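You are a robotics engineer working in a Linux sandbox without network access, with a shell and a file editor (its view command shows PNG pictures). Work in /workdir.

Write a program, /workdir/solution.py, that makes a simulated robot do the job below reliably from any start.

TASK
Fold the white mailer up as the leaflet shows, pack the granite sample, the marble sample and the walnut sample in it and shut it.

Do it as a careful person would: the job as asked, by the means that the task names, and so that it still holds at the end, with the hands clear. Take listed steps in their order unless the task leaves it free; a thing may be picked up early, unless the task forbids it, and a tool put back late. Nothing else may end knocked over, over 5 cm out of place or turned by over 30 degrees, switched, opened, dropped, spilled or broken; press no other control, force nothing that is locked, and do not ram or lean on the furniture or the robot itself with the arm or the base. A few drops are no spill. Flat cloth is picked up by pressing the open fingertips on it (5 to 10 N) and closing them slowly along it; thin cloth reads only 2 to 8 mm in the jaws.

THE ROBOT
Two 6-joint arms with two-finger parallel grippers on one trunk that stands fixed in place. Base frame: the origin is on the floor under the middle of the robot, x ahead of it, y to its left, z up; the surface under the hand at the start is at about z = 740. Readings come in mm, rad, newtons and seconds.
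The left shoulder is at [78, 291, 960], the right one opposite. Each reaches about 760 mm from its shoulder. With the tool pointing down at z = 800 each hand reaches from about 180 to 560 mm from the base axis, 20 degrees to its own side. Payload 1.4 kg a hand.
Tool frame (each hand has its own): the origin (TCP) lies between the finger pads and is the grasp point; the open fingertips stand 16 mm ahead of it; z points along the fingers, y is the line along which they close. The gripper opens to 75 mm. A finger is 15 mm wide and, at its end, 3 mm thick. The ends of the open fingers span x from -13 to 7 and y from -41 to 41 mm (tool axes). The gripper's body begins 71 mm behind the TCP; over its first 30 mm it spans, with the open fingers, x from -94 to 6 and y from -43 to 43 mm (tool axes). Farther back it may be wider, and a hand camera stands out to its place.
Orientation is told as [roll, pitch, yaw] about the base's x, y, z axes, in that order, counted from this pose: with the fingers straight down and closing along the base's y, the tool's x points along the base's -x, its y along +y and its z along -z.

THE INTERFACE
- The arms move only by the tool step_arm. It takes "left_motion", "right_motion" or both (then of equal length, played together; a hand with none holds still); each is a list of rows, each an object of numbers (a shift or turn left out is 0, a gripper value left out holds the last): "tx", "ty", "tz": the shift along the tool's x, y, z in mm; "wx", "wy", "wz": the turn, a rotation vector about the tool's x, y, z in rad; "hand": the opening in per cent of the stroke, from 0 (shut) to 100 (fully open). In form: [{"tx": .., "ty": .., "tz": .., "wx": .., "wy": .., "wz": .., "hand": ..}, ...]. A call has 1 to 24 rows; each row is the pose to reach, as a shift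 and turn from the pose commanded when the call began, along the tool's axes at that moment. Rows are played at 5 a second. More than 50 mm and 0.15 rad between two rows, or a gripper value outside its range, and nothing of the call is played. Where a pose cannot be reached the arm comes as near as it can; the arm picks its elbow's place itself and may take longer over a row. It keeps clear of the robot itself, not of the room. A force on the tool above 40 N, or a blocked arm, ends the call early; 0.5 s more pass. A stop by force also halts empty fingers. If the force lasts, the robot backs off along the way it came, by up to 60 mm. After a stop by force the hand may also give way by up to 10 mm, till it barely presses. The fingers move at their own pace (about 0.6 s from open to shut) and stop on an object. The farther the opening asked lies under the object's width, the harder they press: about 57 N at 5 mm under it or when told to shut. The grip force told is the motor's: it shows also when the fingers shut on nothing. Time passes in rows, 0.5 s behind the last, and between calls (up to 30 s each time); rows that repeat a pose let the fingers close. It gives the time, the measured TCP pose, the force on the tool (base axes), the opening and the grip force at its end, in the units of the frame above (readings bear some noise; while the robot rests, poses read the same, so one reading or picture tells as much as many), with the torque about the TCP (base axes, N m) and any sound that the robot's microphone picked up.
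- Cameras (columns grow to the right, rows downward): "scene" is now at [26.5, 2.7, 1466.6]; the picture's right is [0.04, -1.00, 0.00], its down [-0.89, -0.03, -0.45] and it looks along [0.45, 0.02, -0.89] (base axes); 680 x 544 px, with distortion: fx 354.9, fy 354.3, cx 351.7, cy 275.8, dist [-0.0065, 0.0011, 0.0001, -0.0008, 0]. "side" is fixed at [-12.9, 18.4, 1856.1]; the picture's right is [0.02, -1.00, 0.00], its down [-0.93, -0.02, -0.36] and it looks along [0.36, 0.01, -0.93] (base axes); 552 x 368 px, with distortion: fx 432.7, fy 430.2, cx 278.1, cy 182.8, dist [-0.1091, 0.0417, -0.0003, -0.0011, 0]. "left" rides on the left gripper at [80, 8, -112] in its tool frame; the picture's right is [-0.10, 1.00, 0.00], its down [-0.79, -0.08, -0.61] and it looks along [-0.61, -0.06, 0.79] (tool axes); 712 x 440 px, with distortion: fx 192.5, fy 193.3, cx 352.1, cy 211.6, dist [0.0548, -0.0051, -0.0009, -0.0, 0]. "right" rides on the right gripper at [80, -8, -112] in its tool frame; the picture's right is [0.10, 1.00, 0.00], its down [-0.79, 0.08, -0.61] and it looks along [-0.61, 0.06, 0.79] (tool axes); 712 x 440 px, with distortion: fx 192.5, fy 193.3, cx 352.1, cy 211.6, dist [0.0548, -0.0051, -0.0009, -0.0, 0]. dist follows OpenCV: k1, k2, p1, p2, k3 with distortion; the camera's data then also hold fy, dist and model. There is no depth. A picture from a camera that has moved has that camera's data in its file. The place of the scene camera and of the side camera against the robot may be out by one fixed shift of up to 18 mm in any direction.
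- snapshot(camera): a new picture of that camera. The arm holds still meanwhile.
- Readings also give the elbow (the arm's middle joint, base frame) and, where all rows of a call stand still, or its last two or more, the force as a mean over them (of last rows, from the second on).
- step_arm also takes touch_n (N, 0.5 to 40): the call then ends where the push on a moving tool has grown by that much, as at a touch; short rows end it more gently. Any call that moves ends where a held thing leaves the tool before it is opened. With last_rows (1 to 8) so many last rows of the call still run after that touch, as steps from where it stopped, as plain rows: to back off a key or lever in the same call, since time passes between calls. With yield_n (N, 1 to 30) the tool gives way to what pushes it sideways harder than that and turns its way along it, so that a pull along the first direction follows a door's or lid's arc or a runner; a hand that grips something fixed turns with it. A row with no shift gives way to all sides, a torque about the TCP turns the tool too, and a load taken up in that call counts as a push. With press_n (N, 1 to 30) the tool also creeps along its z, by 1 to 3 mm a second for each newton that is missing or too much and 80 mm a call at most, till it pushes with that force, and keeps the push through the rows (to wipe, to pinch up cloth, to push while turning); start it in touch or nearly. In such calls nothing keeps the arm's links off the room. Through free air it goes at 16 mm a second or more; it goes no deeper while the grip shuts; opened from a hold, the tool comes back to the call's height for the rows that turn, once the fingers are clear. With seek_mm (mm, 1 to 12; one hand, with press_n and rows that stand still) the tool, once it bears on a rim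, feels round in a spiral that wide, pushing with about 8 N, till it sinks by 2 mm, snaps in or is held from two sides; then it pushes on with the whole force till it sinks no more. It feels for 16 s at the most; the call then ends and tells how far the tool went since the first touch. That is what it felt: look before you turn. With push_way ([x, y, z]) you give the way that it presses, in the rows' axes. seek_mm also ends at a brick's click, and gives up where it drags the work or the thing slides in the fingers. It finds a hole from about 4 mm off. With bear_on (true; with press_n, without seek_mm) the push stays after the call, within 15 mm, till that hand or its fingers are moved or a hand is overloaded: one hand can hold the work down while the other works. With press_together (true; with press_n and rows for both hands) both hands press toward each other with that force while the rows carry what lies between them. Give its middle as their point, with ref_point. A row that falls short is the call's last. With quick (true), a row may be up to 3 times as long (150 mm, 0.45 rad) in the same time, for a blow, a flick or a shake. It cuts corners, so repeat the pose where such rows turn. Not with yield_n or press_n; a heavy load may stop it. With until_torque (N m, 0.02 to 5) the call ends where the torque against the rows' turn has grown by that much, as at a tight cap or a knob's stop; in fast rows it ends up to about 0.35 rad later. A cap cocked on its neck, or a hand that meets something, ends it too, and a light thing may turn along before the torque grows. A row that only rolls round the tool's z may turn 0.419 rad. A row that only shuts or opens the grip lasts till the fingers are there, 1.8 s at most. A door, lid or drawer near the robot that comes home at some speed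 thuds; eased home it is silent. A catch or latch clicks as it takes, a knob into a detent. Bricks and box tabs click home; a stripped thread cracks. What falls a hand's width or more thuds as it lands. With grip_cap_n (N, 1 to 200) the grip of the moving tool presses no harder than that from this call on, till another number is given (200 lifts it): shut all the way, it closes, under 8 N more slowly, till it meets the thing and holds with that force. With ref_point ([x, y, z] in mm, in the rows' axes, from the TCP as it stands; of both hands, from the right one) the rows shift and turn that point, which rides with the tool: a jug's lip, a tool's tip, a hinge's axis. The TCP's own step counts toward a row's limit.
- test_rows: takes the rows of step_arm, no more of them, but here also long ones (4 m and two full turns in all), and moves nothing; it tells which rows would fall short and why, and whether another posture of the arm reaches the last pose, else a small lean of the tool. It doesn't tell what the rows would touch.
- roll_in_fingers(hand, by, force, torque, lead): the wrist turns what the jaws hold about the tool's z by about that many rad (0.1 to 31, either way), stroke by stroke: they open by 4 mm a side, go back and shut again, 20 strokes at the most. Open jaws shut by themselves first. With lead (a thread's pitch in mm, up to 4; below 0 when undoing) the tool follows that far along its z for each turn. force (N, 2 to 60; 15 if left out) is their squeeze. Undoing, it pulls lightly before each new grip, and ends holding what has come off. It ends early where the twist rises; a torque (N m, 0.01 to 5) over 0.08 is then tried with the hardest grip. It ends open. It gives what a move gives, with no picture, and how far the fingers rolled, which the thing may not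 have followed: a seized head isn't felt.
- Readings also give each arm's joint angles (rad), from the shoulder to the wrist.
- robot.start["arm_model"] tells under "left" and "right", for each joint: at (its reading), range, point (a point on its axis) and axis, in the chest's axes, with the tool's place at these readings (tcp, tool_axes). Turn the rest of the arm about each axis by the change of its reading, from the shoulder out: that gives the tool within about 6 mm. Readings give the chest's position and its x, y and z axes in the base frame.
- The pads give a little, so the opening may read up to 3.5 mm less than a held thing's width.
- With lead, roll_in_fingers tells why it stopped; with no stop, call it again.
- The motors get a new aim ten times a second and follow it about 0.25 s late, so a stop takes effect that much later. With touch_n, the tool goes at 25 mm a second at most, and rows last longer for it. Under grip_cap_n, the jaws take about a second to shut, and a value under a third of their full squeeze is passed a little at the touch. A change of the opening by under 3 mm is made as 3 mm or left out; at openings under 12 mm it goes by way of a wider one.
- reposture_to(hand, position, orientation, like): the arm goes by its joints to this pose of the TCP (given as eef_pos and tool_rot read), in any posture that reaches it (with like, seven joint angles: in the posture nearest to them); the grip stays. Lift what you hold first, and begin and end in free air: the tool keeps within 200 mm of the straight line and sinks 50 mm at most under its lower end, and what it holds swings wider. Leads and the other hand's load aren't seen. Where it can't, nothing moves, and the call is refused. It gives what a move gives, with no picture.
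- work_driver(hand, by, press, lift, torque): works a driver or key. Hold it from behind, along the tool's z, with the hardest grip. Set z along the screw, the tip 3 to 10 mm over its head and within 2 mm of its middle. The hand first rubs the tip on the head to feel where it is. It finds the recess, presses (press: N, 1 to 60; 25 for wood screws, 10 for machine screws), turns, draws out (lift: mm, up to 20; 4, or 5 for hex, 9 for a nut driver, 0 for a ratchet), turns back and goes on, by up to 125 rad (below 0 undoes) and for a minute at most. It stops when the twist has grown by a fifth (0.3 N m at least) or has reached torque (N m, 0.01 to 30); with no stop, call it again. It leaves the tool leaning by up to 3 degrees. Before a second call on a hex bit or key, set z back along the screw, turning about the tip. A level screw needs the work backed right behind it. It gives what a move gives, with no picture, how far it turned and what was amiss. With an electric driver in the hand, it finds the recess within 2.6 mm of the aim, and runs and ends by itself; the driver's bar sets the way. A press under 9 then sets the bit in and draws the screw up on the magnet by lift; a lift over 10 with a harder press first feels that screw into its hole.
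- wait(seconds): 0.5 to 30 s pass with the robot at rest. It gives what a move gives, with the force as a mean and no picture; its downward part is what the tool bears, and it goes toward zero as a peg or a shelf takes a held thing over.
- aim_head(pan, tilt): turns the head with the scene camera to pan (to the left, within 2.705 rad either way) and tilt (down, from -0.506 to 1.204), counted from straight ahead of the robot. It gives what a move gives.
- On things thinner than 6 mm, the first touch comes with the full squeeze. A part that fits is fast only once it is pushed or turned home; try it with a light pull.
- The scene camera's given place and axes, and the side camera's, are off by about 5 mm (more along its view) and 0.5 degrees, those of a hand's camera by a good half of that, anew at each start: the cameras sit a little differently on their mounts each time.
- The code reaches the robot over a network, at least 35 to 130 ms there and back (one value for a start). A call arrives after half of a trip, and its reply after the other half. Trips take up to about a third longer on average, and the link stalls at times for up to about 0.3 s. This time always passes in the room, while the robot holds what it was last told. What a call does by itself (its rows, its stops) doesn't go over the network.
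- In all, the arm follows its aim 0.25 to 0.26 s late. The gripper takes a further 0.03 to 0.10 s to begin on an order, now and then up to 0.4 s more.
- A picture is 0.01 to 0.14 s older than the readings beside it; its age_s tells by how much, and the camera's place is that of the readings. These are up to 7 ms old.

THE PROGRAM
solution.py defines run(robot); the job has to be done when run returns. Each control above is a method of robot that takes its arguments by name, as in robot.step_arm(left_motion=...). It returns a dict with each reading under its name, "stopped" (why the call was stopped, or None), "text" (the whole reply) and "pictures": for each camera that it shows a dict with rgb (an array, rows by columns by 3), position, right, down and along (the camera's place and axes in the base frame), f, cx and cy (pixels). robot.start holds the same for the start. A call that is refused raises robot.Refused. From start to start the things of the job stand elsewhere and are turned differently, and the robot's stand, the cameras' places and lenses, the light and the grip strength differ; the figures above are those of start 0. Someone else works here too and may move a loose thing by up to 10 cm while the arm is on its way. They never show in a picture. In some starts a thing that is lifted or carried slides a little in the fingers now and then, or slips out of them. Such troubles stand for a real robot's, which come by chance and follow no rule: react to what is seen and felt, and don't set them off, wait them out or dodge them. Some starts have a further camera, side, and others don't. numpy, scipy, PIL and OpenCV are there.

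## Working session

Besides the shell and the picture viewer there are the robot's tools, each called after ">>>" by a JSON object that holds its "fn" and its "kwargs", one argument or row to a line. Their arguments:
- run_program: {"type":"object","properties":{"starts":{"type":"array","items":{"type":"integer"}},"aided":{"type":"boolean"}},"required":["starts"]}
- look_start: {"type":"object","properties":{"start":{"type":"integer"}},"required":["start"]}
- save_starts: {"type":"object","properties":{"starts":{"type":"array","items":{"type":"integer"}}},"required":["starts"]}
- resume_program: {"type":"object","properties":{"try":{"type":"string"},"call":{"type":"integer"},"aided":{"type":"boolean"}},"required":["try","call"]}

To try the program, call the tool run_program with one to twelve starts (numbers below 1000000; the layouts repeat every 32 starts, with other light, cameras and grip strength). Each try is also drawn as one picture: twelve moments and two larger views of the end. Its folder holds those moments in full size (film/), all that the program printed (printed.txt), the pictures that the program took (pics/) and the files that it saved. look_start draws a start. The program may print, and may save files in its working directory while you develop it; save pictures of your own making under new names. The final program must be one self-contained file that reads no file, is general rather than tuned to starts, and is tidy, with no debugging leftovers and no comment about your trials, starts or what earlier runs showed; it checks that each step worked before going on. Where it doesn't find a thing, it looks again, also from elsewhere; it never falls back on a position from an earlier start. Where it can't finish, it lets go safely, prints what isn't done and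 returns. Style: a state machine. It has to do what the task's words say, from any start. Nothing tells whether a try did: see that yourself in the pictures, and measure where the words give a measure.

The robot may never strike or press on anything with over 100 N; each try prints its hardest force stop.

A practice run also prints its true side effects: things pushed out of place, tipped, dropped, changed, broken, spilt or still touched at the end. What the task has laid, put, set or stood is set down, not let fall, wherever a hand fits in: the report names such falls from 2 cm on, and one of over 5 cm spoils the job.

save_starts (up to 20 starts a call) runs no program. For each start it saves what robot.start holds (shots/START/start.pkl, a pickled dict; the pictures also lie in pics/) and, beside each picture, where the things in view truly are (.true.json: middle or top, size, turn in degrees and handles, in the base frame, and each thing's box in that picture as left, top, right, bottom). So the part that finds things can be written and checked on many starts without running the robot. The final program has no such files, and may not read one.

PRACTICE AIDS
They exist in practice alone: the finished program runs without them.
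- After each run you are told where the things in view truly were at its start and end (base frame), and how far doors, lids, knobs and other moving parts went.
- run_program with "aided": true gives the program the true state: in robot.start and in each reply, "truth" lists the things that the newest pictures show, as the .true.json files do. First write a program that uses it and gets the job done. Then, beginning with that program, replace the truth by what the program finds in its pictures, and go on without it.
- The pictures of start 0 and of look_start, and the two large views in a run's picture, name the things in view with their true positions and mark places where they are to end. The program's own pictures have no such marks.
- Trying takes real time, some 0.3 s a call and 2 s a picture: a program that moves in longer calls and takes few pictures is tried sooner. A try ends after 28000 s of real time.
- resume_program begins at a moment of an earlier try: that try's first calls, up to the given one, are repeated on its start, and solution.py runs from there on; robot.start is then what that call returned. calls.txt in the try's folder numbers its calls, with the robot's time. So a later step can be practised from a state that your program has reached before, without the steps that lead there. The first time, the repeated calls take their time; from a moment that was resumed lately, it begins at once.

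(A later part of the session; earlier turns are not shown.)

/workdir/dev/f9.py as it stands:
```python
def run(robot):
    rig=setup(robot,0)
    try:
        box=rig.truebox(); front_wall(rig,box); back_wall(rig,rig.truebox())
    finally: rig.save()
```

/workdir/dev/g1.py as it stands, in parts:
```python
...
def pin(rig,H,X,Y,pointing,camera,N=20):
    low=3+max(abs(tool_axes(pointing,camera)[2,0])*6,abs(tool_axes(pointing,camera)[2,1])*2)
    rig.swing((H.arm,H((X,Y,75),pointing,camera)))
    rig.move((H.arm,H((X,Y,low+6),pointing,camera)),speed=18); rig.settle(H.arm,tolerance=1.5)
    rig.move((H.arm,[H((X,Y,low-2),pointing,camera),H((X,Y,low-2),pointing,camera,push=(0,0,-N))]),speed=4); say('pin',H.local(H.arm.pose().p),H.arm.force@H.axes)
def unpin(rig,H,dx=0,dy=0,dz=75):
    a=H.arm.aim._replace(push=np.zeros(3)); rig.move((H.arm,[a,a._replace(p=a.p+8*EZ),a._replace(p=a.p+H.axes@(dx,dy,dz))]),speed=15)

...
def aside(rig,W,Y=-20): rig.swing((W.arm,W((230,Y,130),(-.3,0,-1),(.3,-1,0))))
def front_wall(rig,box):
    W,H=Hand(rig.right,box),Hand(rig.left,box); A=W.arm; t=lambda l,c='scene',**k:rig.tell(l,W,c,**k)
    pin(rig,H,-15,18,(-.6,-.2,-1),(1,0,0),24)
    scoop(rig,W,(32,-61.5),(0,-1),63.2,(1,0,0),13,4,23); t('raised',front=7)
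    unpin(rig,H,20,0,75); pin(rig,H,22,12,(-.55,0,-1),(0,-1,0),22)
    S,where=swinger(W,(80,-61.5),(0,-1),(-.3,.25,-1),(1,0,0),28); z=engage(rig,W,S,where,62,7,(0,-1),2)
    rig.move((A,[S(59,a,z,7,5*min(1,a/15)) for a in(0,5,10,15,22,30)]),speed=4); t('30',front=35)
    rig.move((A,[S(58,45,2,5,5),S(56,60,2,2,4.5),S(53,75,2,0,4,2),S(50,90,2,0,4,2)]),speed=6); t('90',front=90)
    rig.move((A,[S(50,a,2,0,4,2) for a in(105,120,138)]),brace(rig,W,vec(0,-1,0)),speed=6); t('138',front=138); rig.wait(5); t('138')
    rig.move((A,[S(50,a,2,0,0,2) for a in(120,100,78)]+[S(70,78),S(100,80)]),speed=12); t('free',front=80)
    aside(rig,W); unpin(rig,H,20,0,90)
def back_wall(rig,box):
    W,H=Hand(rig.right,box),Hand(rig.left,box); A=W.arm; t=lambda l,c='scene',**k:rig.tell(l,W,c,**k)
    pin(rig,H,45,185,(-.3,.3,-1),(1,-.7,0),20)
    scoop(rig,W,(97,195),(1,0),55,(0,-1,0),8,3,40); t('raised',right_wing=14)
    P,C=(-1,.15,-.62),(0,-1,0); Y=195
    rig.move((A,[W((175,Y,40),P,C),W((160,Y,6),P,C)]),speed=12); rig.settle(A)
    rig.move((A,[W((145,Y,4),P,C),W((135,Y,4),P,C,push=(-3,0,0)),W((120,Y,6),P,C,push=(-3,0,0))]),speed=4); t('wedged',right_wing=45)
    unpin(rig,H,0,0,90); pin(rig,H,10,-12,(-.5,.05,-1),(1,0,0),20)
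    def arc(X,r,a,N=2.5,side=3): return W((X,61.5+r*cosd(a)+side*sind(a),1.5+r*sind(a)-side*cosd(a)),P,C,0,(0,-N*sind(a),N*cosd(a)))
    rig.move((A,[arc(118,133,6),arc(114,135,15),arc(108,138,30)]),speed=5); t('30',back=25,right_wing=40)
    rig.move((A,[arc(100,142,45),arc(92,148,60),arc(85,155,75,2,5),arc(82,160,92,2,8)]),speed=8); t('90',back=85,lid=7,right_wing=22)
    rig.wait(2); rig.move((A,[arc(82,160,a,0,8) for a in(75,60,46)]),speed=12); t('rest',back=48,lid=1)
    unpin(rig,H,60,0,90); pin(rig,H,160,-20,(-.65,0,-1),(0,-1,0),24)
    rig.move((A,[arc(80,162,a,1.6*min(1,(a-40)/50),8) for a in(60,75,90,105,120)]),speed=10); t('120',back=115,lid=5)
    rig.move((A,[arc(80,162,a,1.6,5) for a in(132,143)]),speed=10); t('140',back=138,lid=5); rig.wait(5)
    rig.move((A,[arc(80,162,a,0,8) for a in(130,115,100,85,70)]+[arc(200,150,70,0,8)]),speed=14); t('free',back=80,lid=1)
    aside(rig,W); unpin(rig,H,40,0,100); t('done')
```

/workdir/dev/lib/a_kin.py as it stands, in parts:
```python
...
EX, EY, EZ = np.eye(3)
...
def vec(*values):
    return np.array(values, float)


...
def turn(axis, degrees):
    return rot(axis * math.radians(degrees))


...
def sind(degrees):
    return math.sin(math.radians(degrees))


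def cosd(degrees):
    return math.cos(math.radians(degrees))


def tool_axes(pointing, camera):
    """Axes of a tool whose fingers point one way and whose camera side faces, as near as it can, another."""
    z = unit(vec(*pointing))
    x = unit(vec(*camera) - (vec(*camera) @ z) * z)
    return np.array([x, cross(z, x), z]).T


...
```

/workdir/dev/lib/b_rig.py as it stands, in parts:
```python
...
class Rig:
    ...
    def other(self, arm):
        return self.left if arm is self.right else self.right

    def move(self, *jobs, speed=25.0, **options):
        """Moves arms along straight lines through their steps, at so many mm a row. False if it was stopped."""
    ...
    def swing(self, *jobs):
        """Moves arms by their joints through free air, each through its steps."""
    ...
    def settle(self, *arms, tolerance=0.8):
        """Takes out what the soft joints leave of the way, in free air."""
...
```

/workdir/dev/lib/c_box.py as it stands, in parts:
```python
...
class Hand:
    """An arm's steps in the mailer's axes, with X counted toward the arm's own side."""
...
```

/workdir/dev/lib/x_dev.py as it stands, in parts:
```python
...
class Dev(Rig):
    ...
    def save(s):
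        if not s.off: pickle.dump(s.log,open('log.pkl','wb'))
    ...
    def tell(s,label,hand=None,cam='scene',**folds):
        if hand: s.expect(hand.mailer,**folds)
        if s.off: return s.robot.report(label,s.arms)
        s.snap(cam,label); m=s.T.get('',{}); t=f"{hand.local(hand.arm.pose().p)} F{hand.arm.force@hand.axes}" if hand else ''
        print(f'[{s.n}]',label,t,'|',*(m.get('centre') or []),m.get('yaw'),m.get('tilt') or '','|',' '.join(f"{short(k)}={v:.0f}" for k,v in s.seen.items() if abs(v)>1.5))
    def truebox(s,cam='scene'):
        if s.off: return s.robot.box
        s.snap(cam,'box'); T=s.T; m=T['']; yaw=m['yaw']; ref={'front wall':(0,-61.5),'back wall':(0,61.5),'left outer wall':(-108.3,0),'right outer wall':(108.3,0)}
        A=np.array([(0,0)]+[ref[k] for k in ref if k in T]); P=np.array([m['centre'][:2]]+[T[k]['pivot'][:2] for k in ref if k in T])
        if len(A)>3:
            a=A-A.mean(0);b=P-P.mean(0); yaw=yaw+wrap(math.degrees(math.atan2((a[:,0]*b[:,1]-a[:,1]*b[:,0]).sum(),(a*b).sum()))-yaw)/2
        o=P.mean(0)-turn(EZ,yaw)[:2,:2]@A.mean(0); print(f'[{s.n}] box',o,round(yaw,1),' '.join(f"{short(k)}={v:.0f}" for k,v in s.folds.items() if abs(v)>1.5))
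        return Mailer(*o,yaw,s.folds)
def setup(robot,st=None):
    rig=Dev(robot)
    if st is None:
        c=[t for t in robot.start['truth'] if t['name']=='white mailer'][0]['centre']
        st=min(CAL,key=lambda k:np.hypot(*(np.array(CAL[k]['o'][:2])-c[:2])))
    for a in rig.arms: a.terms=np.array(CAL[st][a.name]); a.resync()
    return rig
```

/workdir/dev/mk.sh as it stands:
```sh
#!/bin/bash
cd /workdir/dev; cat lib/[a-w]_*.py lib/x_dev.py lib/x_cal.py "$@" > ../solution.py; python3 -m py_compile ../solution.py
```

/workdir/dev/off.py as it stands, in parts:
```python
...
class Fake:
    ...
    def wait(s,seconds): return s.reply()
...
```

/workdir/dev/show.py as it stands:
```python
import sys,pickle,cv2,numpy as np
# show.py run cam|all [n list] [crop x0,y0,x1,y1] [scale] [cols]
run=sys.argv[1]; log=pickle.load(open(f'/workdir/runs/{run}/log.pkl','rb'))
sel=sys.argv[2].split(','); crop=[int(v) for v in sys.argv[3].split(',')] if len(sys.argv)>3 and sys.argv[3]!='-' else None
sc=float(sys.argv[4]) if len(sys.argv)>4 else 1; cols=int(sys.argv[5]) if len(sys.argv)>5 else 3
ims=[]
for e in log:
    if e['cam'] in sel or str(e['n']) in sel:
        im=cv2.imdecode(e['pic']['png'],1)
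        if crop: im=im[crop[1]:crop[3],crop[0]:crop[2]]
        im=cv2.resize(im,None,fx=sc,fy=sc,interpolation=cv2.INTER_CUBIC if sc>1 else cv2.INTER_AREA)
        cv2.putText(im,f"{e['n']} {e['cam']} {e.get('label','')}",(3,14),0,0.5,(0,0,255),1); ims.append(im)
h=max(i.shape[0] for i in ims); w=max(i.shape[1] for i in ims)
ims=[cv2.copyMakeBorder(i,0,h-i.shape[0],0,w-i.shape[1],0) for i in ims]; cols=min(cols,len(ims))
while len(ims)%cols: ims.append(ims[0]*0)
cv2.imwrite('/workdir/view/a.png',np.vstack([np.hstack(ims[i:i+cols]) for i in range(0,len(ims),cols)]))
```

>>> {"fn": "resume_program", "kwargs": {
  "try": "019_start0",
  "call": 9,
  "aided": true
}}

```text
start 0: the program ran to its end; ended at 189 s after 91 calls; force stops 0; side effects: none; picture: runs/028_start0/film.png
truly, at the start (base frame, mm): white mailer middle [340.0, -38.0, 741.0], turned -83.0 degrees; granite sample middle [283.0, 331.0, 749.0], turned -8.0 degrees; white mailer inside top [344.0, -37.0, 743.0], turned -83.0 degrees; marble sample middle [475.0, 270.0, 749.0], turned -80.0 degrees; walnut sample middle [514.0, -388.0, 749.0], turned 160.0 degrees; white mailer right front ear middle [266.0, -180.0, 741.0], turned to -0.0 degrees (shut 90.0, open 0.0); white mailer right outer wall middle [358.0, -176.0, 741.0], turned to 0.0 degrees (shut 90.0, open 0.0); white mailer right wall top middle [362.0, -211.0, 741.0], turned to 0.0 degrees (shut 90.0, open 0.0); white mailer front wall middle [248.0, -49.0, 741.0], turned to 0.0 degrees (shut 90.0, open 0.0); white mailer left inner wall middle [313.0, 170.0, 741.0], turned to 0.0 degrees (shut 90.0, open 0.0); white mailer right inner wall middle [366.0, -245.0, 741.0], turned to 0.0 degrees (shut 90.0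, open 0.0); white mailer left wall top middle [318.0, 136.0, 741.0], turned to 0.0 degrees (shut 90.0, open 0.0); white mailer left outer wall middle [322.0, 101.0, 741.0], turned to 0.0 degrees (shut 90.0, open 0.0); white mailer right back ear middle [448.0, -157.0, 741.0], turned to 0.0 degrees (shut 90.0, open 0.0); white mailer left front ear middle [232.0, 82.0, 741.0], turned to -0.0 degrees (shut 90.0, open 0.0); white mailer back wall middle [432.0, -26.0, 741.0], turned to -0.0 degrees (shut 90.0, open 0.0)
truly, at the end (base frame, mm): white mailer middle [383.0, 6.0, 742.0], turned -88.0 degrees; granite sample middle [283.0, 331.0, 749.0], turned -8.0 degrees; white mailer inside top [387.0, 6.0, 743.0], turned -88.0 degrees; marble sample middle [475.0, 270.0, 749.0], turned -80.0 degrees; walnut sample middle [514.0, -388.0, 749.0], turned 160.0 degrees; white mailer left inner wall middle [376.0, 215.0, 742.0], turned to 0.1 degrees (shut 90.0, open 0.0); white mailer left wall top middle [377.0, 180.0, 742.0], turned to 0.4 degrees (shut 90.0, open 0.0); white mailer left front ear middle [310.0, 136.0, 771.0], turned to -0.1 degrees (shut 90.0, open 0.0); white mailer left outer wall middle [378.0, 146.0, 742.0], turned to -0.0 degrees (shut 90.0, open 0.0); white mailer right inner wall middle [390.0, -203.0, 742.0], turned to -0.0 degrees (shut 90.0, open 0.0); white mailer right wall top middle [389.0, -169.0, 742.0], turned to 0.1 degrees (shut 90.0, open 0.0); white mailer right front ear middle [320.0, -129.0, 771.0], turned to -0.1 degrees (shut 90.0, open 0.0); white mailer left back ear middle [470.0, 141.0, 742.0], turned to 1.3 degrees (shut 90.0, open 0.0); white mailer right outer wall middle [388.0, -134.0, 742.0], turned to 0.1 degrees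 (shut 90.0, open 0.0); white mailer right back ear middle [479.0, -124.0, 742.0], turned to 0.0 degrees (shut 90.0, open 0.0); white mailer front wall middle [315.0, 3.0, 772.0], turned to 77.6 degrees (shut 90.0, open 0.0)
truly, parts that move: white mailer right front ear turns from 90 (shut) to 0 (open) degrees: -0 at the start, -0.1 to -0 on the way, -0.1 at the end; white mailer right outer wall turns from 90 (shut) to 0 (open) degrees: 0 at the start, 0 to 0.1 on the way, 0.1 at the end; white mailer right wall top turns from 90 (shut) to 0 (open) degrees: 0 at the start, 0 to 0.1 on the way, 0.1 at the end; white mailer front wall turns from 90 (shut) to 0 (open) degrees: 0 at the start, 0 to 134.1 on the way, 77.6 at the end; white mailer left inner wall turns from 90 (shut) to 0 (open) degrees: 0 at the start, 0 to 0.1 on the way, 0.1 at the end; white mailer right inner wall turns from 90 (shut) to 0 (open) degrees: 0 at the start, 0 to 0 on the way, -0 at the end; white mailer left wall top turns from 90 (shut) to 0 (open) degrees: 0 at the start, 0 to 0.4 on the way, 0.4 at the end; white mailer left outer wall turns from 90 (shut) to 0 (open) degrees: 0 at the start, 0 to 1.6 on the way, -0 at the end
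[1] box [382.4  -1.5] -89.8 
pin [-10.   15.   -0.3] [-0.   1.2 28.3]
engage z=0.1 [66.  -0.5 -0.6] F[  0.9 -16.9  16.6]  [57.   1.4  1.4] F[ -0.4 -13.2  -0.9]
[14] [57.9 23.8 23.4] [  32.4 -100.7   26. ] F[ -1.3 -13.   -3.1] | 383.0 -1.0 741.0 -90.0  | front=20
[17] raised [  32.4 -125.5   67.2] F[ 0.9  0.5 -0.4] | 383.0 -1.0 741.0 -90.0  | front=7
pin [25.   9.9 -0.9] [ 0.1  0.2 23.4]
engage z=1.6 [66.   1.1  1.2] F[  2.9 -11.   23.3]  [65.2  1.6  1.8] F[  3.6 -13.1  11.7]
[32] 30 [ 80.3 -95.7  34. ] F[-0.4 -7.  -4.9] | 384.0 -2.0 741.0 -89.0  | front=30
[34] 90 [ 80.5 -53.5  53.7] F[ 1.8 -7.3  2. ] | 384.0 -2.0 741.0 -89.0  | front=78
[36] 138 [ 80.6 -11.1  40.8] F[ 0.9 -4.1  4.5] | 384.0 -2.0 741.0 -89.0  | front=134
[38] 138 [ 80.8 -11.   40.8] F[ 0.5 -4.5  4.8] | 384.0 -2.0 741.0 -89.0  | front=134
[40] free [ 79.2 -66.2 100.8] F[-0.4  1.3 -1. ] | 384.0 -2.0 741.0 -89.0  | front=78
[43] box [384.4  -2. ] -89.1 front=78
pin [ 48.4 180.4  -0.7] [ 2.  -2.3 23. ]
engage z=-0.5 [56.  -1.7 -1.6] F[10.1 -4.1 16.9]  [48.9  1.9  1.7] F[6.6 3.  4.3]
[55] [50.7 31.4 26.4] [126.6 193.5  29. ] F[ 7.6  9.1 -1.1] | 384.0 -2.0 742.0 -89.0  | rw=27
[58] raised [148.7 195.7  75. ] F[ 0.6 -3.8 -1.1] | 384.0 -2.0 742.0 -89.0  | rw=11
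[62] wedged [118.4 195.1   4.4] F[ 3.2  6.3 -1.9] | 384.0 -2.0 742.0 -89.0  | rw=33
pin [ 14.8 -16.   -0.3] [ 1.2 -1.2 27. ]
[70] 30 [108.2 181.3  63.8] F[ 0.6 -8.8  0.2] | 383.0 6.0 741.0 -88.0  | rw=52 front=78 back=15 lid=7
[72] 90 [ 79.7  58.3 160.1] F[-0.1  4.8 -0.6] | 383.0 6.0 741.0 -88.0  | front=78
[75] rest [ 79.9 179.  110.2] F[ -0.9 -11.4   0.7] | 383.0 6.0 741.0 -88.0  | front=78 rw=32
pin [163.2 -20.6   0.1] [ 1.3 -0.2 26.9]
[82] 120 [ 76.9 -15.5 142.2] F[ 0.4  2.3 -0.1] | 383.0 6.0 742.0 -88.0  | front=78
[84] 140 [ 79.2 -66.9  99. ] F[ 1.2  2.9 -1.3] | 383.0 6.0 742.0 -88.0  | front=78
[88] free [197.7 122.  138.2] F[-2.3 -4.6  0. ] | 383.0 6.0 742.0 -88.0  | front=78 rw=32
[91] done [232.5 -20.2 129.5] F[ 0.4 -0.6  0.7] | 383.0 6.0 742.0 -88.0  | front=78
```

```bash
cd /workdir; python3 dev/show.py 028_start0 36,62,70,72 230,130,500,370 2 4; cat runs/028_start0/calls.txt | sed -n 50,56p | cut -c1-200
```

```text
50 86.4 s step_arm
51 89.4 s step_arm
52 89.4 s snapshot
53 93.2 s step_arm
54 94.6 s step_arm
55 95.4 s step_arm
56 97.1 s step_arm
```

View /workdir/view/a.png

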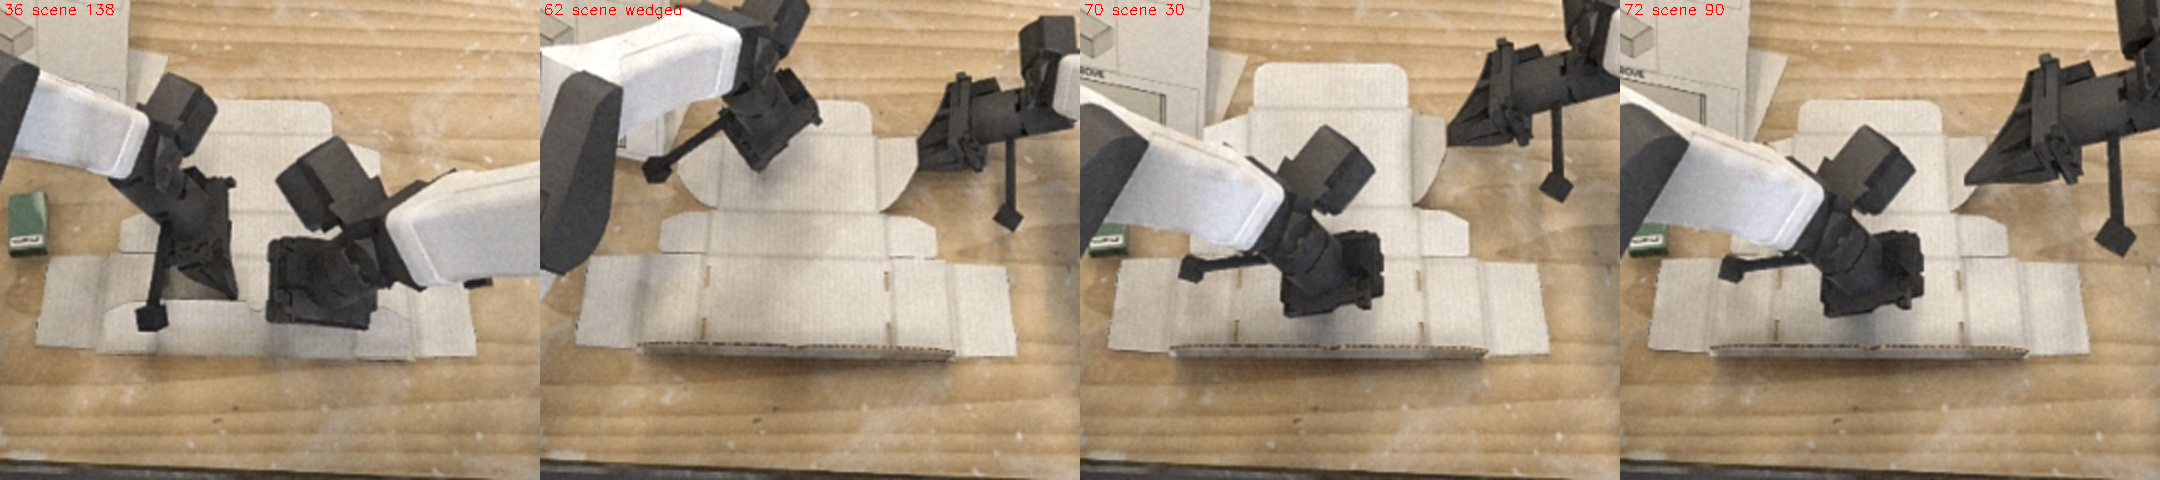

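```bash
cd /workdir
cd dev; python3 - <<'E'
s=open('g1.py').read()
i=s.index("    P,C=(-1,.15,-.62),(0,-1,0); Y=195"); j=s.index("    unpin(rig,H,60,0,90)")
s=s[:i]+"""    def spat(X,z,a=0,push=(0,0,0),G=40,p=23):
        Q=turn(EX,a); n=vec(-sind(p),0,cosd(p)); c=vec(0,61.5,1.5)
        return W(Q@(vec(X,198,z)+n*G/2-c)+c,Q@vec(-cosd(p),.08,-sind(p)),Q@-EY,G,Q@push)
    rig.swing((A,spat(175,50))); rig.move((A,spat(163,9)),speed=12); rig.settle(A)
    rig.move((A,[spat(160,3,0,(0,0,-1.5)),spat(140,3,0,(-1,0,-2)),spat(112,4,0,(-4,0,-3)),spat(102,5,0,(-4,0,-3)),spat(104,5,0,(0,0,-2))]),speed=5); t('wedged',right_wing=23)
    unpin(rig,H,0,0,90); pin(rig,H,10,-12,(-.5,.05,-1),(1,0,0),20)
    rig.move((A,[spat(103,4,a,(-.5,0,min(2.8,a/5))) for a in(0,7,15,30)]),speed=6); t('30',back=25)
    rig.move((A,[spat(103,4,a,(-.5,0,2)) for a in(45,60,75,88)]),speed=9); t('90',back=85,lid=7)
    rig.wait(2); rig.move((A,[spat(103,-3,a) for a in(75,60,48)]+[spat(175,20,48)]),speed=14); t('rest',back=48,lid=1,right_wing=12)
    P,C=(-1,.15,-.62),(0,-1,0)
    def arc(X,r,a,N=2.5,side=3): return W((X,61.5+r*cosd(a)+side*sind(a),1.5+r*sind(a)-side*cosd(a)),P,C,0,(0,-N*sind(a),N*cosd(a)))
"""+s[j:]
s=s.replace("""    rig.move((A,[arc(80,162,a,1.6*min""","""    rig.swing((A,arc(190,160,26,0,8))); rig.move((A,arc(80,160,26,0,8))); t('under')
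    rig.move((A,[arc(80,162,a,1.6*min""").replace("for a in(60,75,90,105,120)","for a in(42,60,75,90,105,120)").replace("for a in(132,143)","for a in(132,146)")
s=s.replace("for a in(105,120,138)]","for a in(105,120,135,148)]")
open('g1.py','w').write(s)
open('f9.py','w').write("""def run(robot):
    rig=setup(robot,0)
    try:
        box=rig.truebox(); box.folds['front']=80; back_wall(rig,box)
    finally: rig.save()
""")
E
./mk.sh g1.py f9.py; python3 off.py 384 -2 -89
```

```text
[38.8 70.7 36.6] [[0.3, 0.3, -0.9], [-0.3, 0.3, -0.9]]
raised [[0.3, 0.3, -0.9], [-0.3, 0.3, -0.9]]
wedged [[0.3, 0.3, -0.9], [-0.9, 0.1, -0.3]] r table=2 r.finger~rw
30 [[0.4, 0.0, -0.9], [-0.9, 0.3, -0.3]] r table=6 r.finger~rwTraceback (most recent call last):
  File "/workdir/dev/off.py", line 68, in <module>
    f=Fake(Mailer(*a)); run(f); print('rows',f.rows)
                        ~~~^^^
  File "<string>", line 505, in run
  File "<string>", line 492, in back_wall
  File "<string>", line 239, in move
  File "<string>", line 259, in play
  File "<string>", line 287, in spaced
Trouble: the right hand can't reach [447. -96. 879.]
```

```bash
cd /workdir/dev; python3 - <<'E'
s=open('g1.py').read()
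s=s.replace("G=40,p=23):","G=40,p=26):").replace("""n=vec(-sind(p),0,cosd(p)); c=vec(0,61.5,1.5)
        return W(Q@(vec(X,198,z)+n*G/2-c)+c,Q@vec(-cosd(p),.08,-sind(p)),Q@-EY,G,Q@push)""","""c=vec(0,61.5,1.5); P=vec(-cosd(p),.05+.25*sind(a),-sind(p)+.1*sind(a)); n=tool_axes(P,Q@-EY)[:,1]; n=n*np.sign(n@Q[:,2])
        return W(Q@(vec(X,198,z)-c)+c+n*G/2,P,Q@-EY,G,Q@push)""")
open('g1.py','w').write(s)
E
./mk.sh g1.py f9.py; python3 off.py 384 -2 -89
```

```text
[38.8 70.7 36.6] [[0.3, 0.3, -0.9], [-0.3, 0.3, -0.9]]
raised [[0.3, 0.3, -0.9], [-0.3, 0.3, -0.9]]
wedged [[0.3, 0.3, -0.9], [-0.9, 0.1, -0.4]] r table=4 r.finger~rw
30 [[0.4, 0.0, -0.9], [-0.9, 0.2, -0.4]] r table=9 r.finger~rw
90 [[0.4, 0.0, -0.9], [-0.9, 0.3, -0.3]] r.finger~rw
rest [[0.4, 0.0, -0.9], [-0.9, 0.2, -0.4]]
under [[0.5, 0.0, -0.8], [-0.9, 0.2, -0.5]]
120 [[0.5, 0.0, -0.8], [-0.8, 0.1, -0.5]] r.finger~rw
140 [[0.5, 0.0, -0.8], [-0.8, 0.1, -0.5]] r.finger~lid
free [[0.5, 0.0, -0.8], [-0.8, 0.1, -0.5]]
done [[0.5, 0.0, -0.8], [-0.3, -0.0, -1.0]]
rows 373
```

>>> {"fn": "resume_program", "kwargs": {
  "try": "028_start0",
  "call": 51,
  "aided": true
}}

```text
start 0: the program ran to its end; ended at 198 s after 53 calls; force stops 0; side effects: none; picture: runs/029_start0/film.png
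truly, at the start (base frame, mm): white mailer middle [340.0, -38.0, 741.0], turned -83.0 degrees; granite sample middle [283.0, 331.0, 749.0], turned -8.0 degrees; white mailer inside top [344.0, -37.0, 743.0], turned -83.0 degrees; marble sample middle [475.0, 270.0, 749.0], turned -80.0 degrees; walnut sample middle [514.0, -388.0, 749.0], turned 160.0 degrees; white mailer right front ear middle [266.0, -180.0, 741.0], turned to -0.0 degrees (shut 90.0, open 0.0); white mailer right outer wall middle [358.0, -176.0, 741.0], turned to 0.0 degrees (shut 90.0, open 0.0); white mailer right wall top middle [362.0, -211.0, 741.0], turned to 0.0 degrees (shut 90.0, open 0.0); white mailer front wall middle [248.0, -49.0, 741.0], turned to 0.0 degrees (shut 90.0, open 0.0); white mailer left inner wall middle [313.0, 170.0, 741.0], turned to 0.0 degrees (shut 90.0, open 0.0); white mailer right inner wall middle [366.0, -245.0, 741.0], turned to 0.0 degrees (shut 90.0, open 0.0); white mailer left wall top middle [318.0, 136.0, 741.0], turned to 0.0 degrees (shut 90.0, open 0.0); white mailer left outer wall middle [322.0, 101.0, 741.0], turned to 0.0 degrees (shut 90.0, open 0.0); white mailer right back ear middle [448.0, -157.0, 741.0], turned to 0.0 degrees (shut 90.0, open 0.0); white mailer left front ear middle [232.0, 82.0, 741.0], turned to -0.0 degrees (shut 90.0, open 0.0); white mailer back wall middle [432.0, -26.0, 741.0], turned to -0.0 degrees (shut 90.0, open 0.0)
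truly, at the end (base frame, mm): white mailer middle [384.0, -3.0, 742.0], turned -88.0 degrees; granite sample middle [283.0, 331.0, 749.0], turned -8.0 degrees; white mailer inside top [388.0, -3.0, 743.0], turned -88.0 degrees; marble sample middle [475.0, 270.0, 749.0], turned -80.0 degrees; walnut sample middle [514.0, -388.0, 749.0], turned 160.0 degrees; white mailer left inner wall middle [378.0, 206.0, 742.0], turned to -0.0 degrees (shut 90.0, open 0.0); white mailer left wall top middle [379.0, 171.0, 742.0], turned to 0.6 degrees (shut 90.0, open 0.0); white mailer left front ear middle [312.0, 127.0, 771.0], turned to -0.1 degrees (shut 90.0, open 0.0); white mailer left outer wall middle [380.0, 137.0, 742.0], turned to -0.0 degrees (shut 90.0, open 0.0); white mailer left lid wing middle [467.0, 119.0, 863.0], turned to 1.0 degrees (shut 90.0, open 0.0); white mailer left back ear middle [449.0, 131.0, 771.0], turned to -1.2 degrees (shut 90.0, open 0.0); white mailer right inner wall middle [389.0, -213.0, 742.0], turned to -0.0 degrees (shut 90.0, open 0.0); white mailer right lid wing middle [469.0, -121.0, 864.0], turned to 12.6 degrees (shut 90.0, open 0.0); white mailer right wall top middle [389.0, -178.0, 742.0], turned to 0.0 degrees (shut 90.0, open 0.0); white mailer right front ear middle [319.0, -138.0, 771.0], turned to -0.1 degrees (shut 90.0, open 0.0); white mailer right outer wall middle [388.0, -143.0, 741.0], turned to 0.0 degrees (shut 90.0, open 0.0)
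truly, parts that move: white mailer right front ear turns from 90 (shut) to 0 (open) degrees: -0 at the start, -0.1 to -0 on the way, -0.1 at the end; white mailer right outer wall turns from 90 (shut) to 0 (open) degrees: 0 at the start, 0 to 0 on the way, 0 at the end; white mailer right wall top turns from 90 (shut) to 0 (open) degrees: 0 at the start, 0 to 0.1 on the way, 0 at the end; white mailer front wall turns from 90 (shut) to 0 (open) degrees: 0 at the start, 0 to 134.1 on the way, 77.6 at the end; white mailer left inner wall turns from 90 (shut) to 0 (open) degrees: 0 at the start, 0 to 0 on the way, -0 at the end; white mailer right inner wall turns from 90 (shut) to 0 (open) degrees: 0 at the start, 0 to 0 on the way, -0 at the end; white mailer left wall top turns from 90 (shut) to 0 (open) degrees: 0 at the start, 0 to 0.6 on the way, 0.6 at the end; white mailer left outer wall turns from 90 (shut) to 0 (open) degrees: 0 at the start, -0.1 to 1.7 on the way, -0 at the end
[1] box [384.4  -2. ] -89.1 front=78
pin [ 49.  180.1  -1.5] [ 1.7 -2.9 23.6]
engage z=-0.4 [56.7 -1.5 -1.5] F[10.8 -6.1 16.7]  [48.9  1.8  1.6] F[ 8.5 -2.1  3.6]
[13] [50.6 30.5 25.7] [126.9 193.1  28.3] F[ 8.2 -0.2 -0.1] | 384.0 -2.0 742.0 -89.0  | rw=25
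[16] raised [149.  195.2  75.2] F[-1.9  9.8  0.5] | 384.0 -2.0 742.0 -89.0  | rw=10
[21] wedged [ 98.8 205.1  20.7] F[1.9 9.8 0.5] | 384.0 -2.0 742.0 -89.0  | rw=28
pin [ 14.5 -16.1   0.2] [ 1.5 -1.2 27.6]
[28] 30 [ 94.7 166.2  86.5] F[ 0.9  6.6 -3.7] | 384.0 -1.0 741.0 -89.0  | rw=22 front=78 back=27 lid=8
[30] 90 [ 98.2  45.4 135.9] F[-0.2  5.2 -2.4] | 384.0 -1.0 741.0 -89.0  | rw=19 front=78 back=86 lid=5
[33] rest [166.4 126.4 125.1] F[-0.9 -1.1 -1.6] | 384.0 -1.0 741.0 -89.0  | front=78 rw=12 back=39
pin [163.5 -21.8  -0.7] [ 3.2  1.6 28.6]
[41] under [ 80.1 210.   68.3] F[ 0.5 10.3 -3.3] | 384.0 -1.0 742.0 -89.0  | rw=13 back=40 front=78
[44] 120 [ 81.3 -12.8 146.1] F[ 1.1  3.8 -1.1] | 384.0 -1.0 742.0 -89.0  | rw=13 lid=6
[46] 140 [ 81.3 -66.3  98. ] F[1.3 1.1 2.5] | 384.0 -1.0 742.0 -89.0  | rw=13 lbe=-3 lid=14 front=78
[50] free [200.8 121.1 141.2] F[-1.1 -0.9 -0.4] | 384.0 -1.0 742.0 -89.0  | rw=13 front=78 back=78
[53] done [230.8 -18.2 130.7] F[0.4 1.9 0. ] | 384.0 -3.0 742.0 -88.0  | rw=13
```

```bash
cd /workdir; python3 dev/show.py 029_start0 21,30,46,53 230,110,500,370 1.8 4; tail -2 runs/029_start0/calls.txt
```

```text
103 198.3 s step_arm
104 198.4 s snapshot
```

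View /workdir/view/a.png

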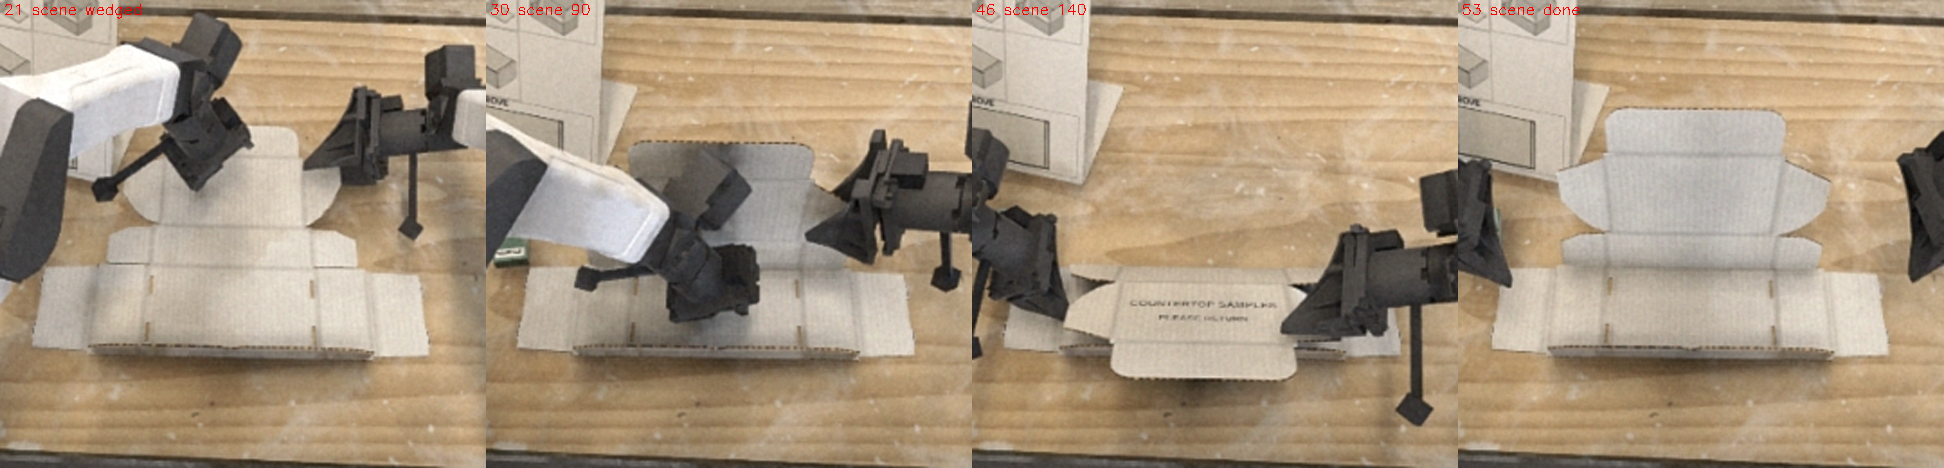

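```bash
cd /workdir
cd dev; cat > g2.py <<'E'
def ear(rig,W,which):
    A=W.arm; sy=-1 if which=='front' else 1; name=W.end+which+' ear'; t=lambda l,c='scene',**k:rig.tell(l,W,c,**k)
    def S(e,gap=0,N=0,d=44,r=20,up=0,wall=84):
        u=vec(0,sy*cosd(wall),sind(wall)); n=vec(0,-sy*sind(wall),cosd(wall))
        along,normal=EX*cosd(e)+n*sind(e),n*cosd(e)-EX*sind(e)
        yaw=np.interp(e,[0,60,135],[-15,0,0] if sy<0 else [-5,8,35]); P=vec(-cosd(yaw),sind(yaw),-1.1); C=vec(-sind(yaw),-cosd(yaw),0)
        R=tool_axes(P,C); half=1.5+6*abs(R[:,0]@normal)+2*abs(R[:,1]@normal)
        return W(vec(105,sy*61.5,1.5)+u*r+along*d-normal*(half+gap)+up*EZ,P,C,0,normal*N)
    rig.swing((A,S(0,22,d=85,up=50,wall=78))); rig.move((A,[S(0,20,d=75,wall=78),S(0,14,d=48,wall=78)]),speed=15)
    rig.move((A,[S(e,0,2.5*min(1,e/20)) for e in(0,15,30,45,60)]),speed=8); t('60',**{name:60})
    rig.move((A,[S(e,0,2) for e in(75,90,105,120,132,143)]),speed=8); t('135',**{name:135}); rig.wait(5)
    rig.move((A,[S(e) for e in(125,105,85)]+[S(70,10),S(70,45,up=40)]),speed=14); t('free',**{name:78})
def ears(rig,box,arm):
    W,H=Hand(arm,box),Hand(rig.other(arm),box)
    pin(rig,H,30,-20,(-.55,0,-1),(0,-1,0),16)
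    ear(rig,W,'front'); ear(rig,W,'back'); aside(rig,W); unpin(rig,H,40,0,110); aside(rig,H)
E
cat > f9.py <<'E'
def run(robot):
    rig=setup(robot,0)
    try:
        box=rig.truebox(); box.folds.update(front=78,back=78); ears(rig,box,rig.right); ears(rig,box,rig.left); rig.truebox()
    finally: rig.save()
E
./mk.sh g1.py g2.py f9.py; python3 off.py 384 -3 -88
```

```text
60 [[0.5, -0.0, -0.9], [-0.7, -0.0, -0.7]] l.body~back l.body~lid l.body~lbe l.body~lw
135 [[0.5, -0.0, -0.9], [-0.7, -0.0, -0.7]] l.body~back l.body~lid l.body~lbe l.body~lw
free [[0.5, -0.0, -0.9], [-0.7, -0.0, -0.7]] l.body~back l.body~lid l.body~lbe l.body~lw
60 [[0.5, -0.0, -0.9], [-0.7, 0.1, -0.7]] l.body~back l.body~lid l.body~lbe l.body~lw
135 [[0.5, -0.0, -0.9], [-0.6, 0.4, -0.7]] l.body~back l.body~lid l.body~lbe l.body~lw r.body~rw
free [[0.5, -0.0, -0.9], [-0.7, 0.1, -0.7]] l.body~back l.body~lid l.body~lbe l.body~lw
60 [[0.7, -0.0, -0.7], [-0.5, 0.0, -0.9]] r.body~back r.body~lid r.body~rfe r.body~rbe r.body~rw
135 [[0.7, 0.0, -0.7], [-0.5, 0.0, -0.9]] r.body~back r.body~lid r.body~rfe r.body~rbe r.body~rw
free [[0.7, 0.0, -0.7], [-0.5, 0.0, -0.9]] r.body~back r.body~lid r.body~rfe r.body~rbe r.body~rw
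60 [[0.7, 0.1, -0.7], [-0.5, 0.0, -0.9]] r.body~back r.body~lid r.body~rfe r.body~rbe r.body~rw
135 [[0.6, 0.4, -0.7], [-0.5, 0.0, -0.9]] r.body~back r.body~lid l.body~lw r.body~rfe r.body~rbe r.body~rw
free [[0.7, 0.1, -0.7], [-0.5, 0.0, -0.9]] r.body~back r.body~lid r.body~rfe r.body~rbe r.body~rw
rows 314
```

```bash
cd /workdir/dev; sed -i 's/pin(rig,H,30,-20,(-.55,0,-1),(0,-1,0),16)/pin(rig,H,15,-8,(-.28,.05,-1),(1,0,0),16)/' g2.py; sed -i 's/rig.swing((H.arm,H((X,Y,75),pointing,camera)))/rig.swing((H.arm,H((X,Y,90),pointing,camera)))/' g1.py; ./mk.sh g1.py g2.py f9.py; python3 off.py 384 -3 -88
```

```text
60 [[0.3, 0.0, -1.0], [-0.7, -0.0, -0.7]]
135 [[0.3, 0.0, -1.0], [-0.7, -0.0, -0.7]]
free [[0.3, 0.0, -1.0], [-0.7, -0.0, -0.7]]
60 [[0.3, 0.0, -1.0], [-0.7, 0.1, -0.7]]
135 [[0.3, 0.0, -1.0], [-0.6, 0.4, -0.7]] r.body~rw
free [[0.3, 0.0, -1.0], [-0.7, 0.1, -0.7]]
60 [[0.7, -0.0, -0.7], [-0.3, 0.0, -1.0]]
135 [[0.7, 0.0, -0.7], [-0.3, 0.0, -1.0]]
free [[0.7, 0.0, -0.7], [-0.3, 0.0, -1.0]]
60 [[0.7, 0.1, -0.7], [-0.3, 0.0, -1.0]]
135 [[0.6, 0.4, -0.7], [-0.3, 0.0, -1.0]] l.body~lw
free [[0.7, 0.1, -0.7], [-0.3, 0.0, -1.0]]
rows 331
```

>>> {"fn": "resume_program", "kwargs": {
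  "try": "029_start0",
  "call": 104,
  "aided": true
}}

```text
start 0: the program ran to its end; ended at 306 s after 52 calls; force stops 0; side effects: none; picture: runs/030_start0/film.png
truly, at the start (base frame, mm): white mailer middle [340.0, -38.0, 741.0], turned -83.0 degrees; granite sample middle [283.0, 331.0, 749.0], turned -8.0 degrees; white mailer inside top [344.0, -37.0, 743.0], turned -83.0 degrees; marble sample middle [475.0, 270.0, 749.0], turned -80.0 degrees; walnut sample middle [514.0, -388.0, 749.0], turned 160.0 degrees; white mailer right front ear middle [266.0, -180.0, 741.0], turned to -0.0 degrees (shut 90.0, open 0.0); white mailer right outer wall middle [358.0, -176.0, 741.0], turned to 0.0 degrees (shut 90.0, open 0.0); white mailer right wall top middle [362.0, -211.0, 741.0], turned to 0.0 degrees (shut 90.0, open 0.0); white mailer front wall middle [248.0, -49.0, 741.0], turned to 0.0 degrees (shut 90.0, open 0.0); white mailer left inner wall middle [313.0, 170.0, 741.0], turned to 0.0 degrees (shut 90.0, open 0.0); white mailer right inner wall middle [366.0, -245.0, 741.0], turned to 0.0 degrees (shut 90.0, open 0.0); white mailer left wall top middle [318.0, 136.0, 741.0], turned to 0.0 degrees (shut 90.0, open 0.0); white mailer left outer wall middle [322.0, 101.0, 741.0], turned to 0.0 degrees (shut 90.0, open 0.0); white mailer right back ear middle [448.0, -157.0, 741.0], turned to 0.0 degrees (shut 90.0, open 0.0); white mailer left front ear middle [232.0, 82.0, 741.0], turned to -0.0 degrees (shut 90.0, open 0.0); white mailer back wall middle [432.0, -26.0, 741.0], turned to -0.0 degrees (shut 90.0, open 0.0)
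truly, at the end (base frame, mm): white mailer middle [384.0, -4.0, 741.0], turned -88.0 degrees; granite sample middle [283.0, 331.0, 749.0], turned -8.0 degrees; white mailer inside top [388.0, -3.0, 743.0], turned -88.0 degrees; marble sample middle [475.0, 270.0, 749.0], turned -80.0 degrees; walnut sample middle [514.0, -388.0, 749.0], turned 160.0 degrees; white mailer left inner wall middle [378.0, 205.0, 742.0], turned to -0.0 degrees (shut 90.0, open 0.0); white mailer right inner wall middle [390.0, -213.0, 742.0], turned to -0.0 degrees (shut 90.0, open 0.0); white mailer left wall top middle [379.0, 171.0, 742.0], turned to 0.6 degrees (shut 90.0, open 0.0); white mailer right wall top middle [389.0, -178.0, 742.0], turned to 0.0 degrees (shut 90.0, open 0.0); white mailer right front ear middle [342.0, -113.0, 779.0], turned to 83.2 degrees (shut 90.0, open 0.0); white mailer left front ear middle [336.0, 103.0, 779.0], turned to 83.8 degrees (shut 90.0, open 0.0); white mailer right lid wing middle [486.0, -121.0, 860.0], turned to 11.1 degrees (shut 90.0, open 0.0); white mailer left lid wing middle [483.0, 120.0, 858.0], turned to 1.0 degrees (shut 90.0, open 0.0); white mailer right outer wall middle [388.0, -144.0, 742.0], turned to 0.0 degrees (shut 90.0, open 0.0); white mailer left outer wall middle [380.0, 136.0, 742.0], turned to 0.0 degrees (shut 90.0, open 0.0); white mailer right back ear middle [434.0, -112.0, 779.0], turned to 79.8 degrees (shut 90.0, open 0.0)
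truly, parts that move: white mailer right front ear turns from 90 (shut) to 0 (open) degrees: -0 at the start, -2.6 to 143 on the way, 83.2 at the end; white mailer right outer wall turns from 90 (shut) to 0 (open) degrees: 0 at the start, 0 to 0 on the way, 0 at the end; white mailer right wall top turns from 90 (shut) to 0 (open) degrees: 0 at the start, 0 to 0.1 on the way, 0 at the end; white mailer front wall turns from 90 (shut) to 0 (open) degrees: 0 at the start, 0 to 79.6 on the way, 72.4 at the end; white mailer left inner wall turns from 90 (shut) to 0 (open) degrees: 0 at the start, 0 to 0 on the way, -0 at the end; white mailer right inner wall turns from 90 (shut) to 0 (open) degrees: 0 at the start, 0 to 0 on the way, -0 at the end; white mailer left wall top turns from 90 (shut) to 0 (open) degrees: 0 at the start, 0 to 0.6 on the way, 0.6 at the end; white mailer left outer wall turns from 90 (shut) to 0 (open) degrees: 0 at the start, -0.1 to 1.7 on the way, 0 at the end
[1] box [384.   -3.3] -88.0 rw=13
pin [16.7 -9.2  2.1] [ 2.2 -1.  23.3]
[9] 60 [130.4 -28.1  27.3] F[ 1.8  2.5 -0.7] | 384.0 -3.0 741.0 -88.0  | rfe=63 front=78 back=77 rw=13
[11] 135 [ 73.8 -36.   24.4] F[ 0.3  2.5 -0.7] | 384.0 -3.0 741.0 -88.0  | rfe=143 front=72 back=77
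[14] free [166.4 -39.5  63.3] F[-0.4  1.5 -1. ] | 384.0 -3.0 741.0 -88.0  | front=72 rfe=83 back=76
[18] 60 [130.2  25.5  26.3] F[ 1.4  4.9 -2.9] | 384.0 -3.0 741.0 -88.0  | rbe=65 front=72 rfe=83 back=78 rw=12
[20] 135 [76.7 39.6 25.4] F[ 4.8 -2.2  3.6] | 384.0 -3.0 741.0 -88.0  | rbe=137 front=72 rfe=83 back=67 rw=24
[23] free [168.4  39.2  63.5] F[ 0.4  6.2 -1.9] | 384.0 -3.0 741.0 -88.0  | front=72 rbe=80 back=67 rw=11 rfe=83
pin [15.8 -8.7  1.9] [-1.1  0.4 19.8]
[34] 60 [130.5 -26.1  27.7] F[ 1.  -4.8  1.9] | 384.0 -4.0 741.0 -88.0  | lfe=64 front=80 back=67 rfe=83 rbe=80
[36] 135 [ 72.6 -35.5  25.3] F[ 3.  -3.1  2.9] | 384.0 -4.0 741.0 -88.0  | lfe=144 front=72 back=67 rfe=83 rbe=80
[39] free [169.  -38.7  63.1] F[-0.6  3.4 -3. ] | 384.0 -4.0 741.0 -88.0  | front=72 lfe=84 back=67 rfe=83 rbe=80
[43] 60 [130.1  26.5  26.6] F[1.7 3.1 1.6] | 384.0 -4.0 741.0 -88.0  | lbe=65 front=72 lfe=84 back=75 rfe=83 rbe=80
[45] 135 [72.4 36.8 27.1] F[ 1.7 -2.4  1.1] | 384.0 -4.0 741.0 -88.0  | lbe=140 front=72 lfe=84 back=70 rfe=83 rbe=80
[48] free [169.7  39.7  61.7] F[-0.4  0.3 -2.2] | 384.0 -4.0 741.0 -88.0  | front=72 lbe=81 back=70 rfe=83 rbe=80 lfe=84
[52] box [384.   -3.7] -88.0 lfe=84 lbe=81 rw=11 rfe=83 front=72 back=70 rbe=80
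```

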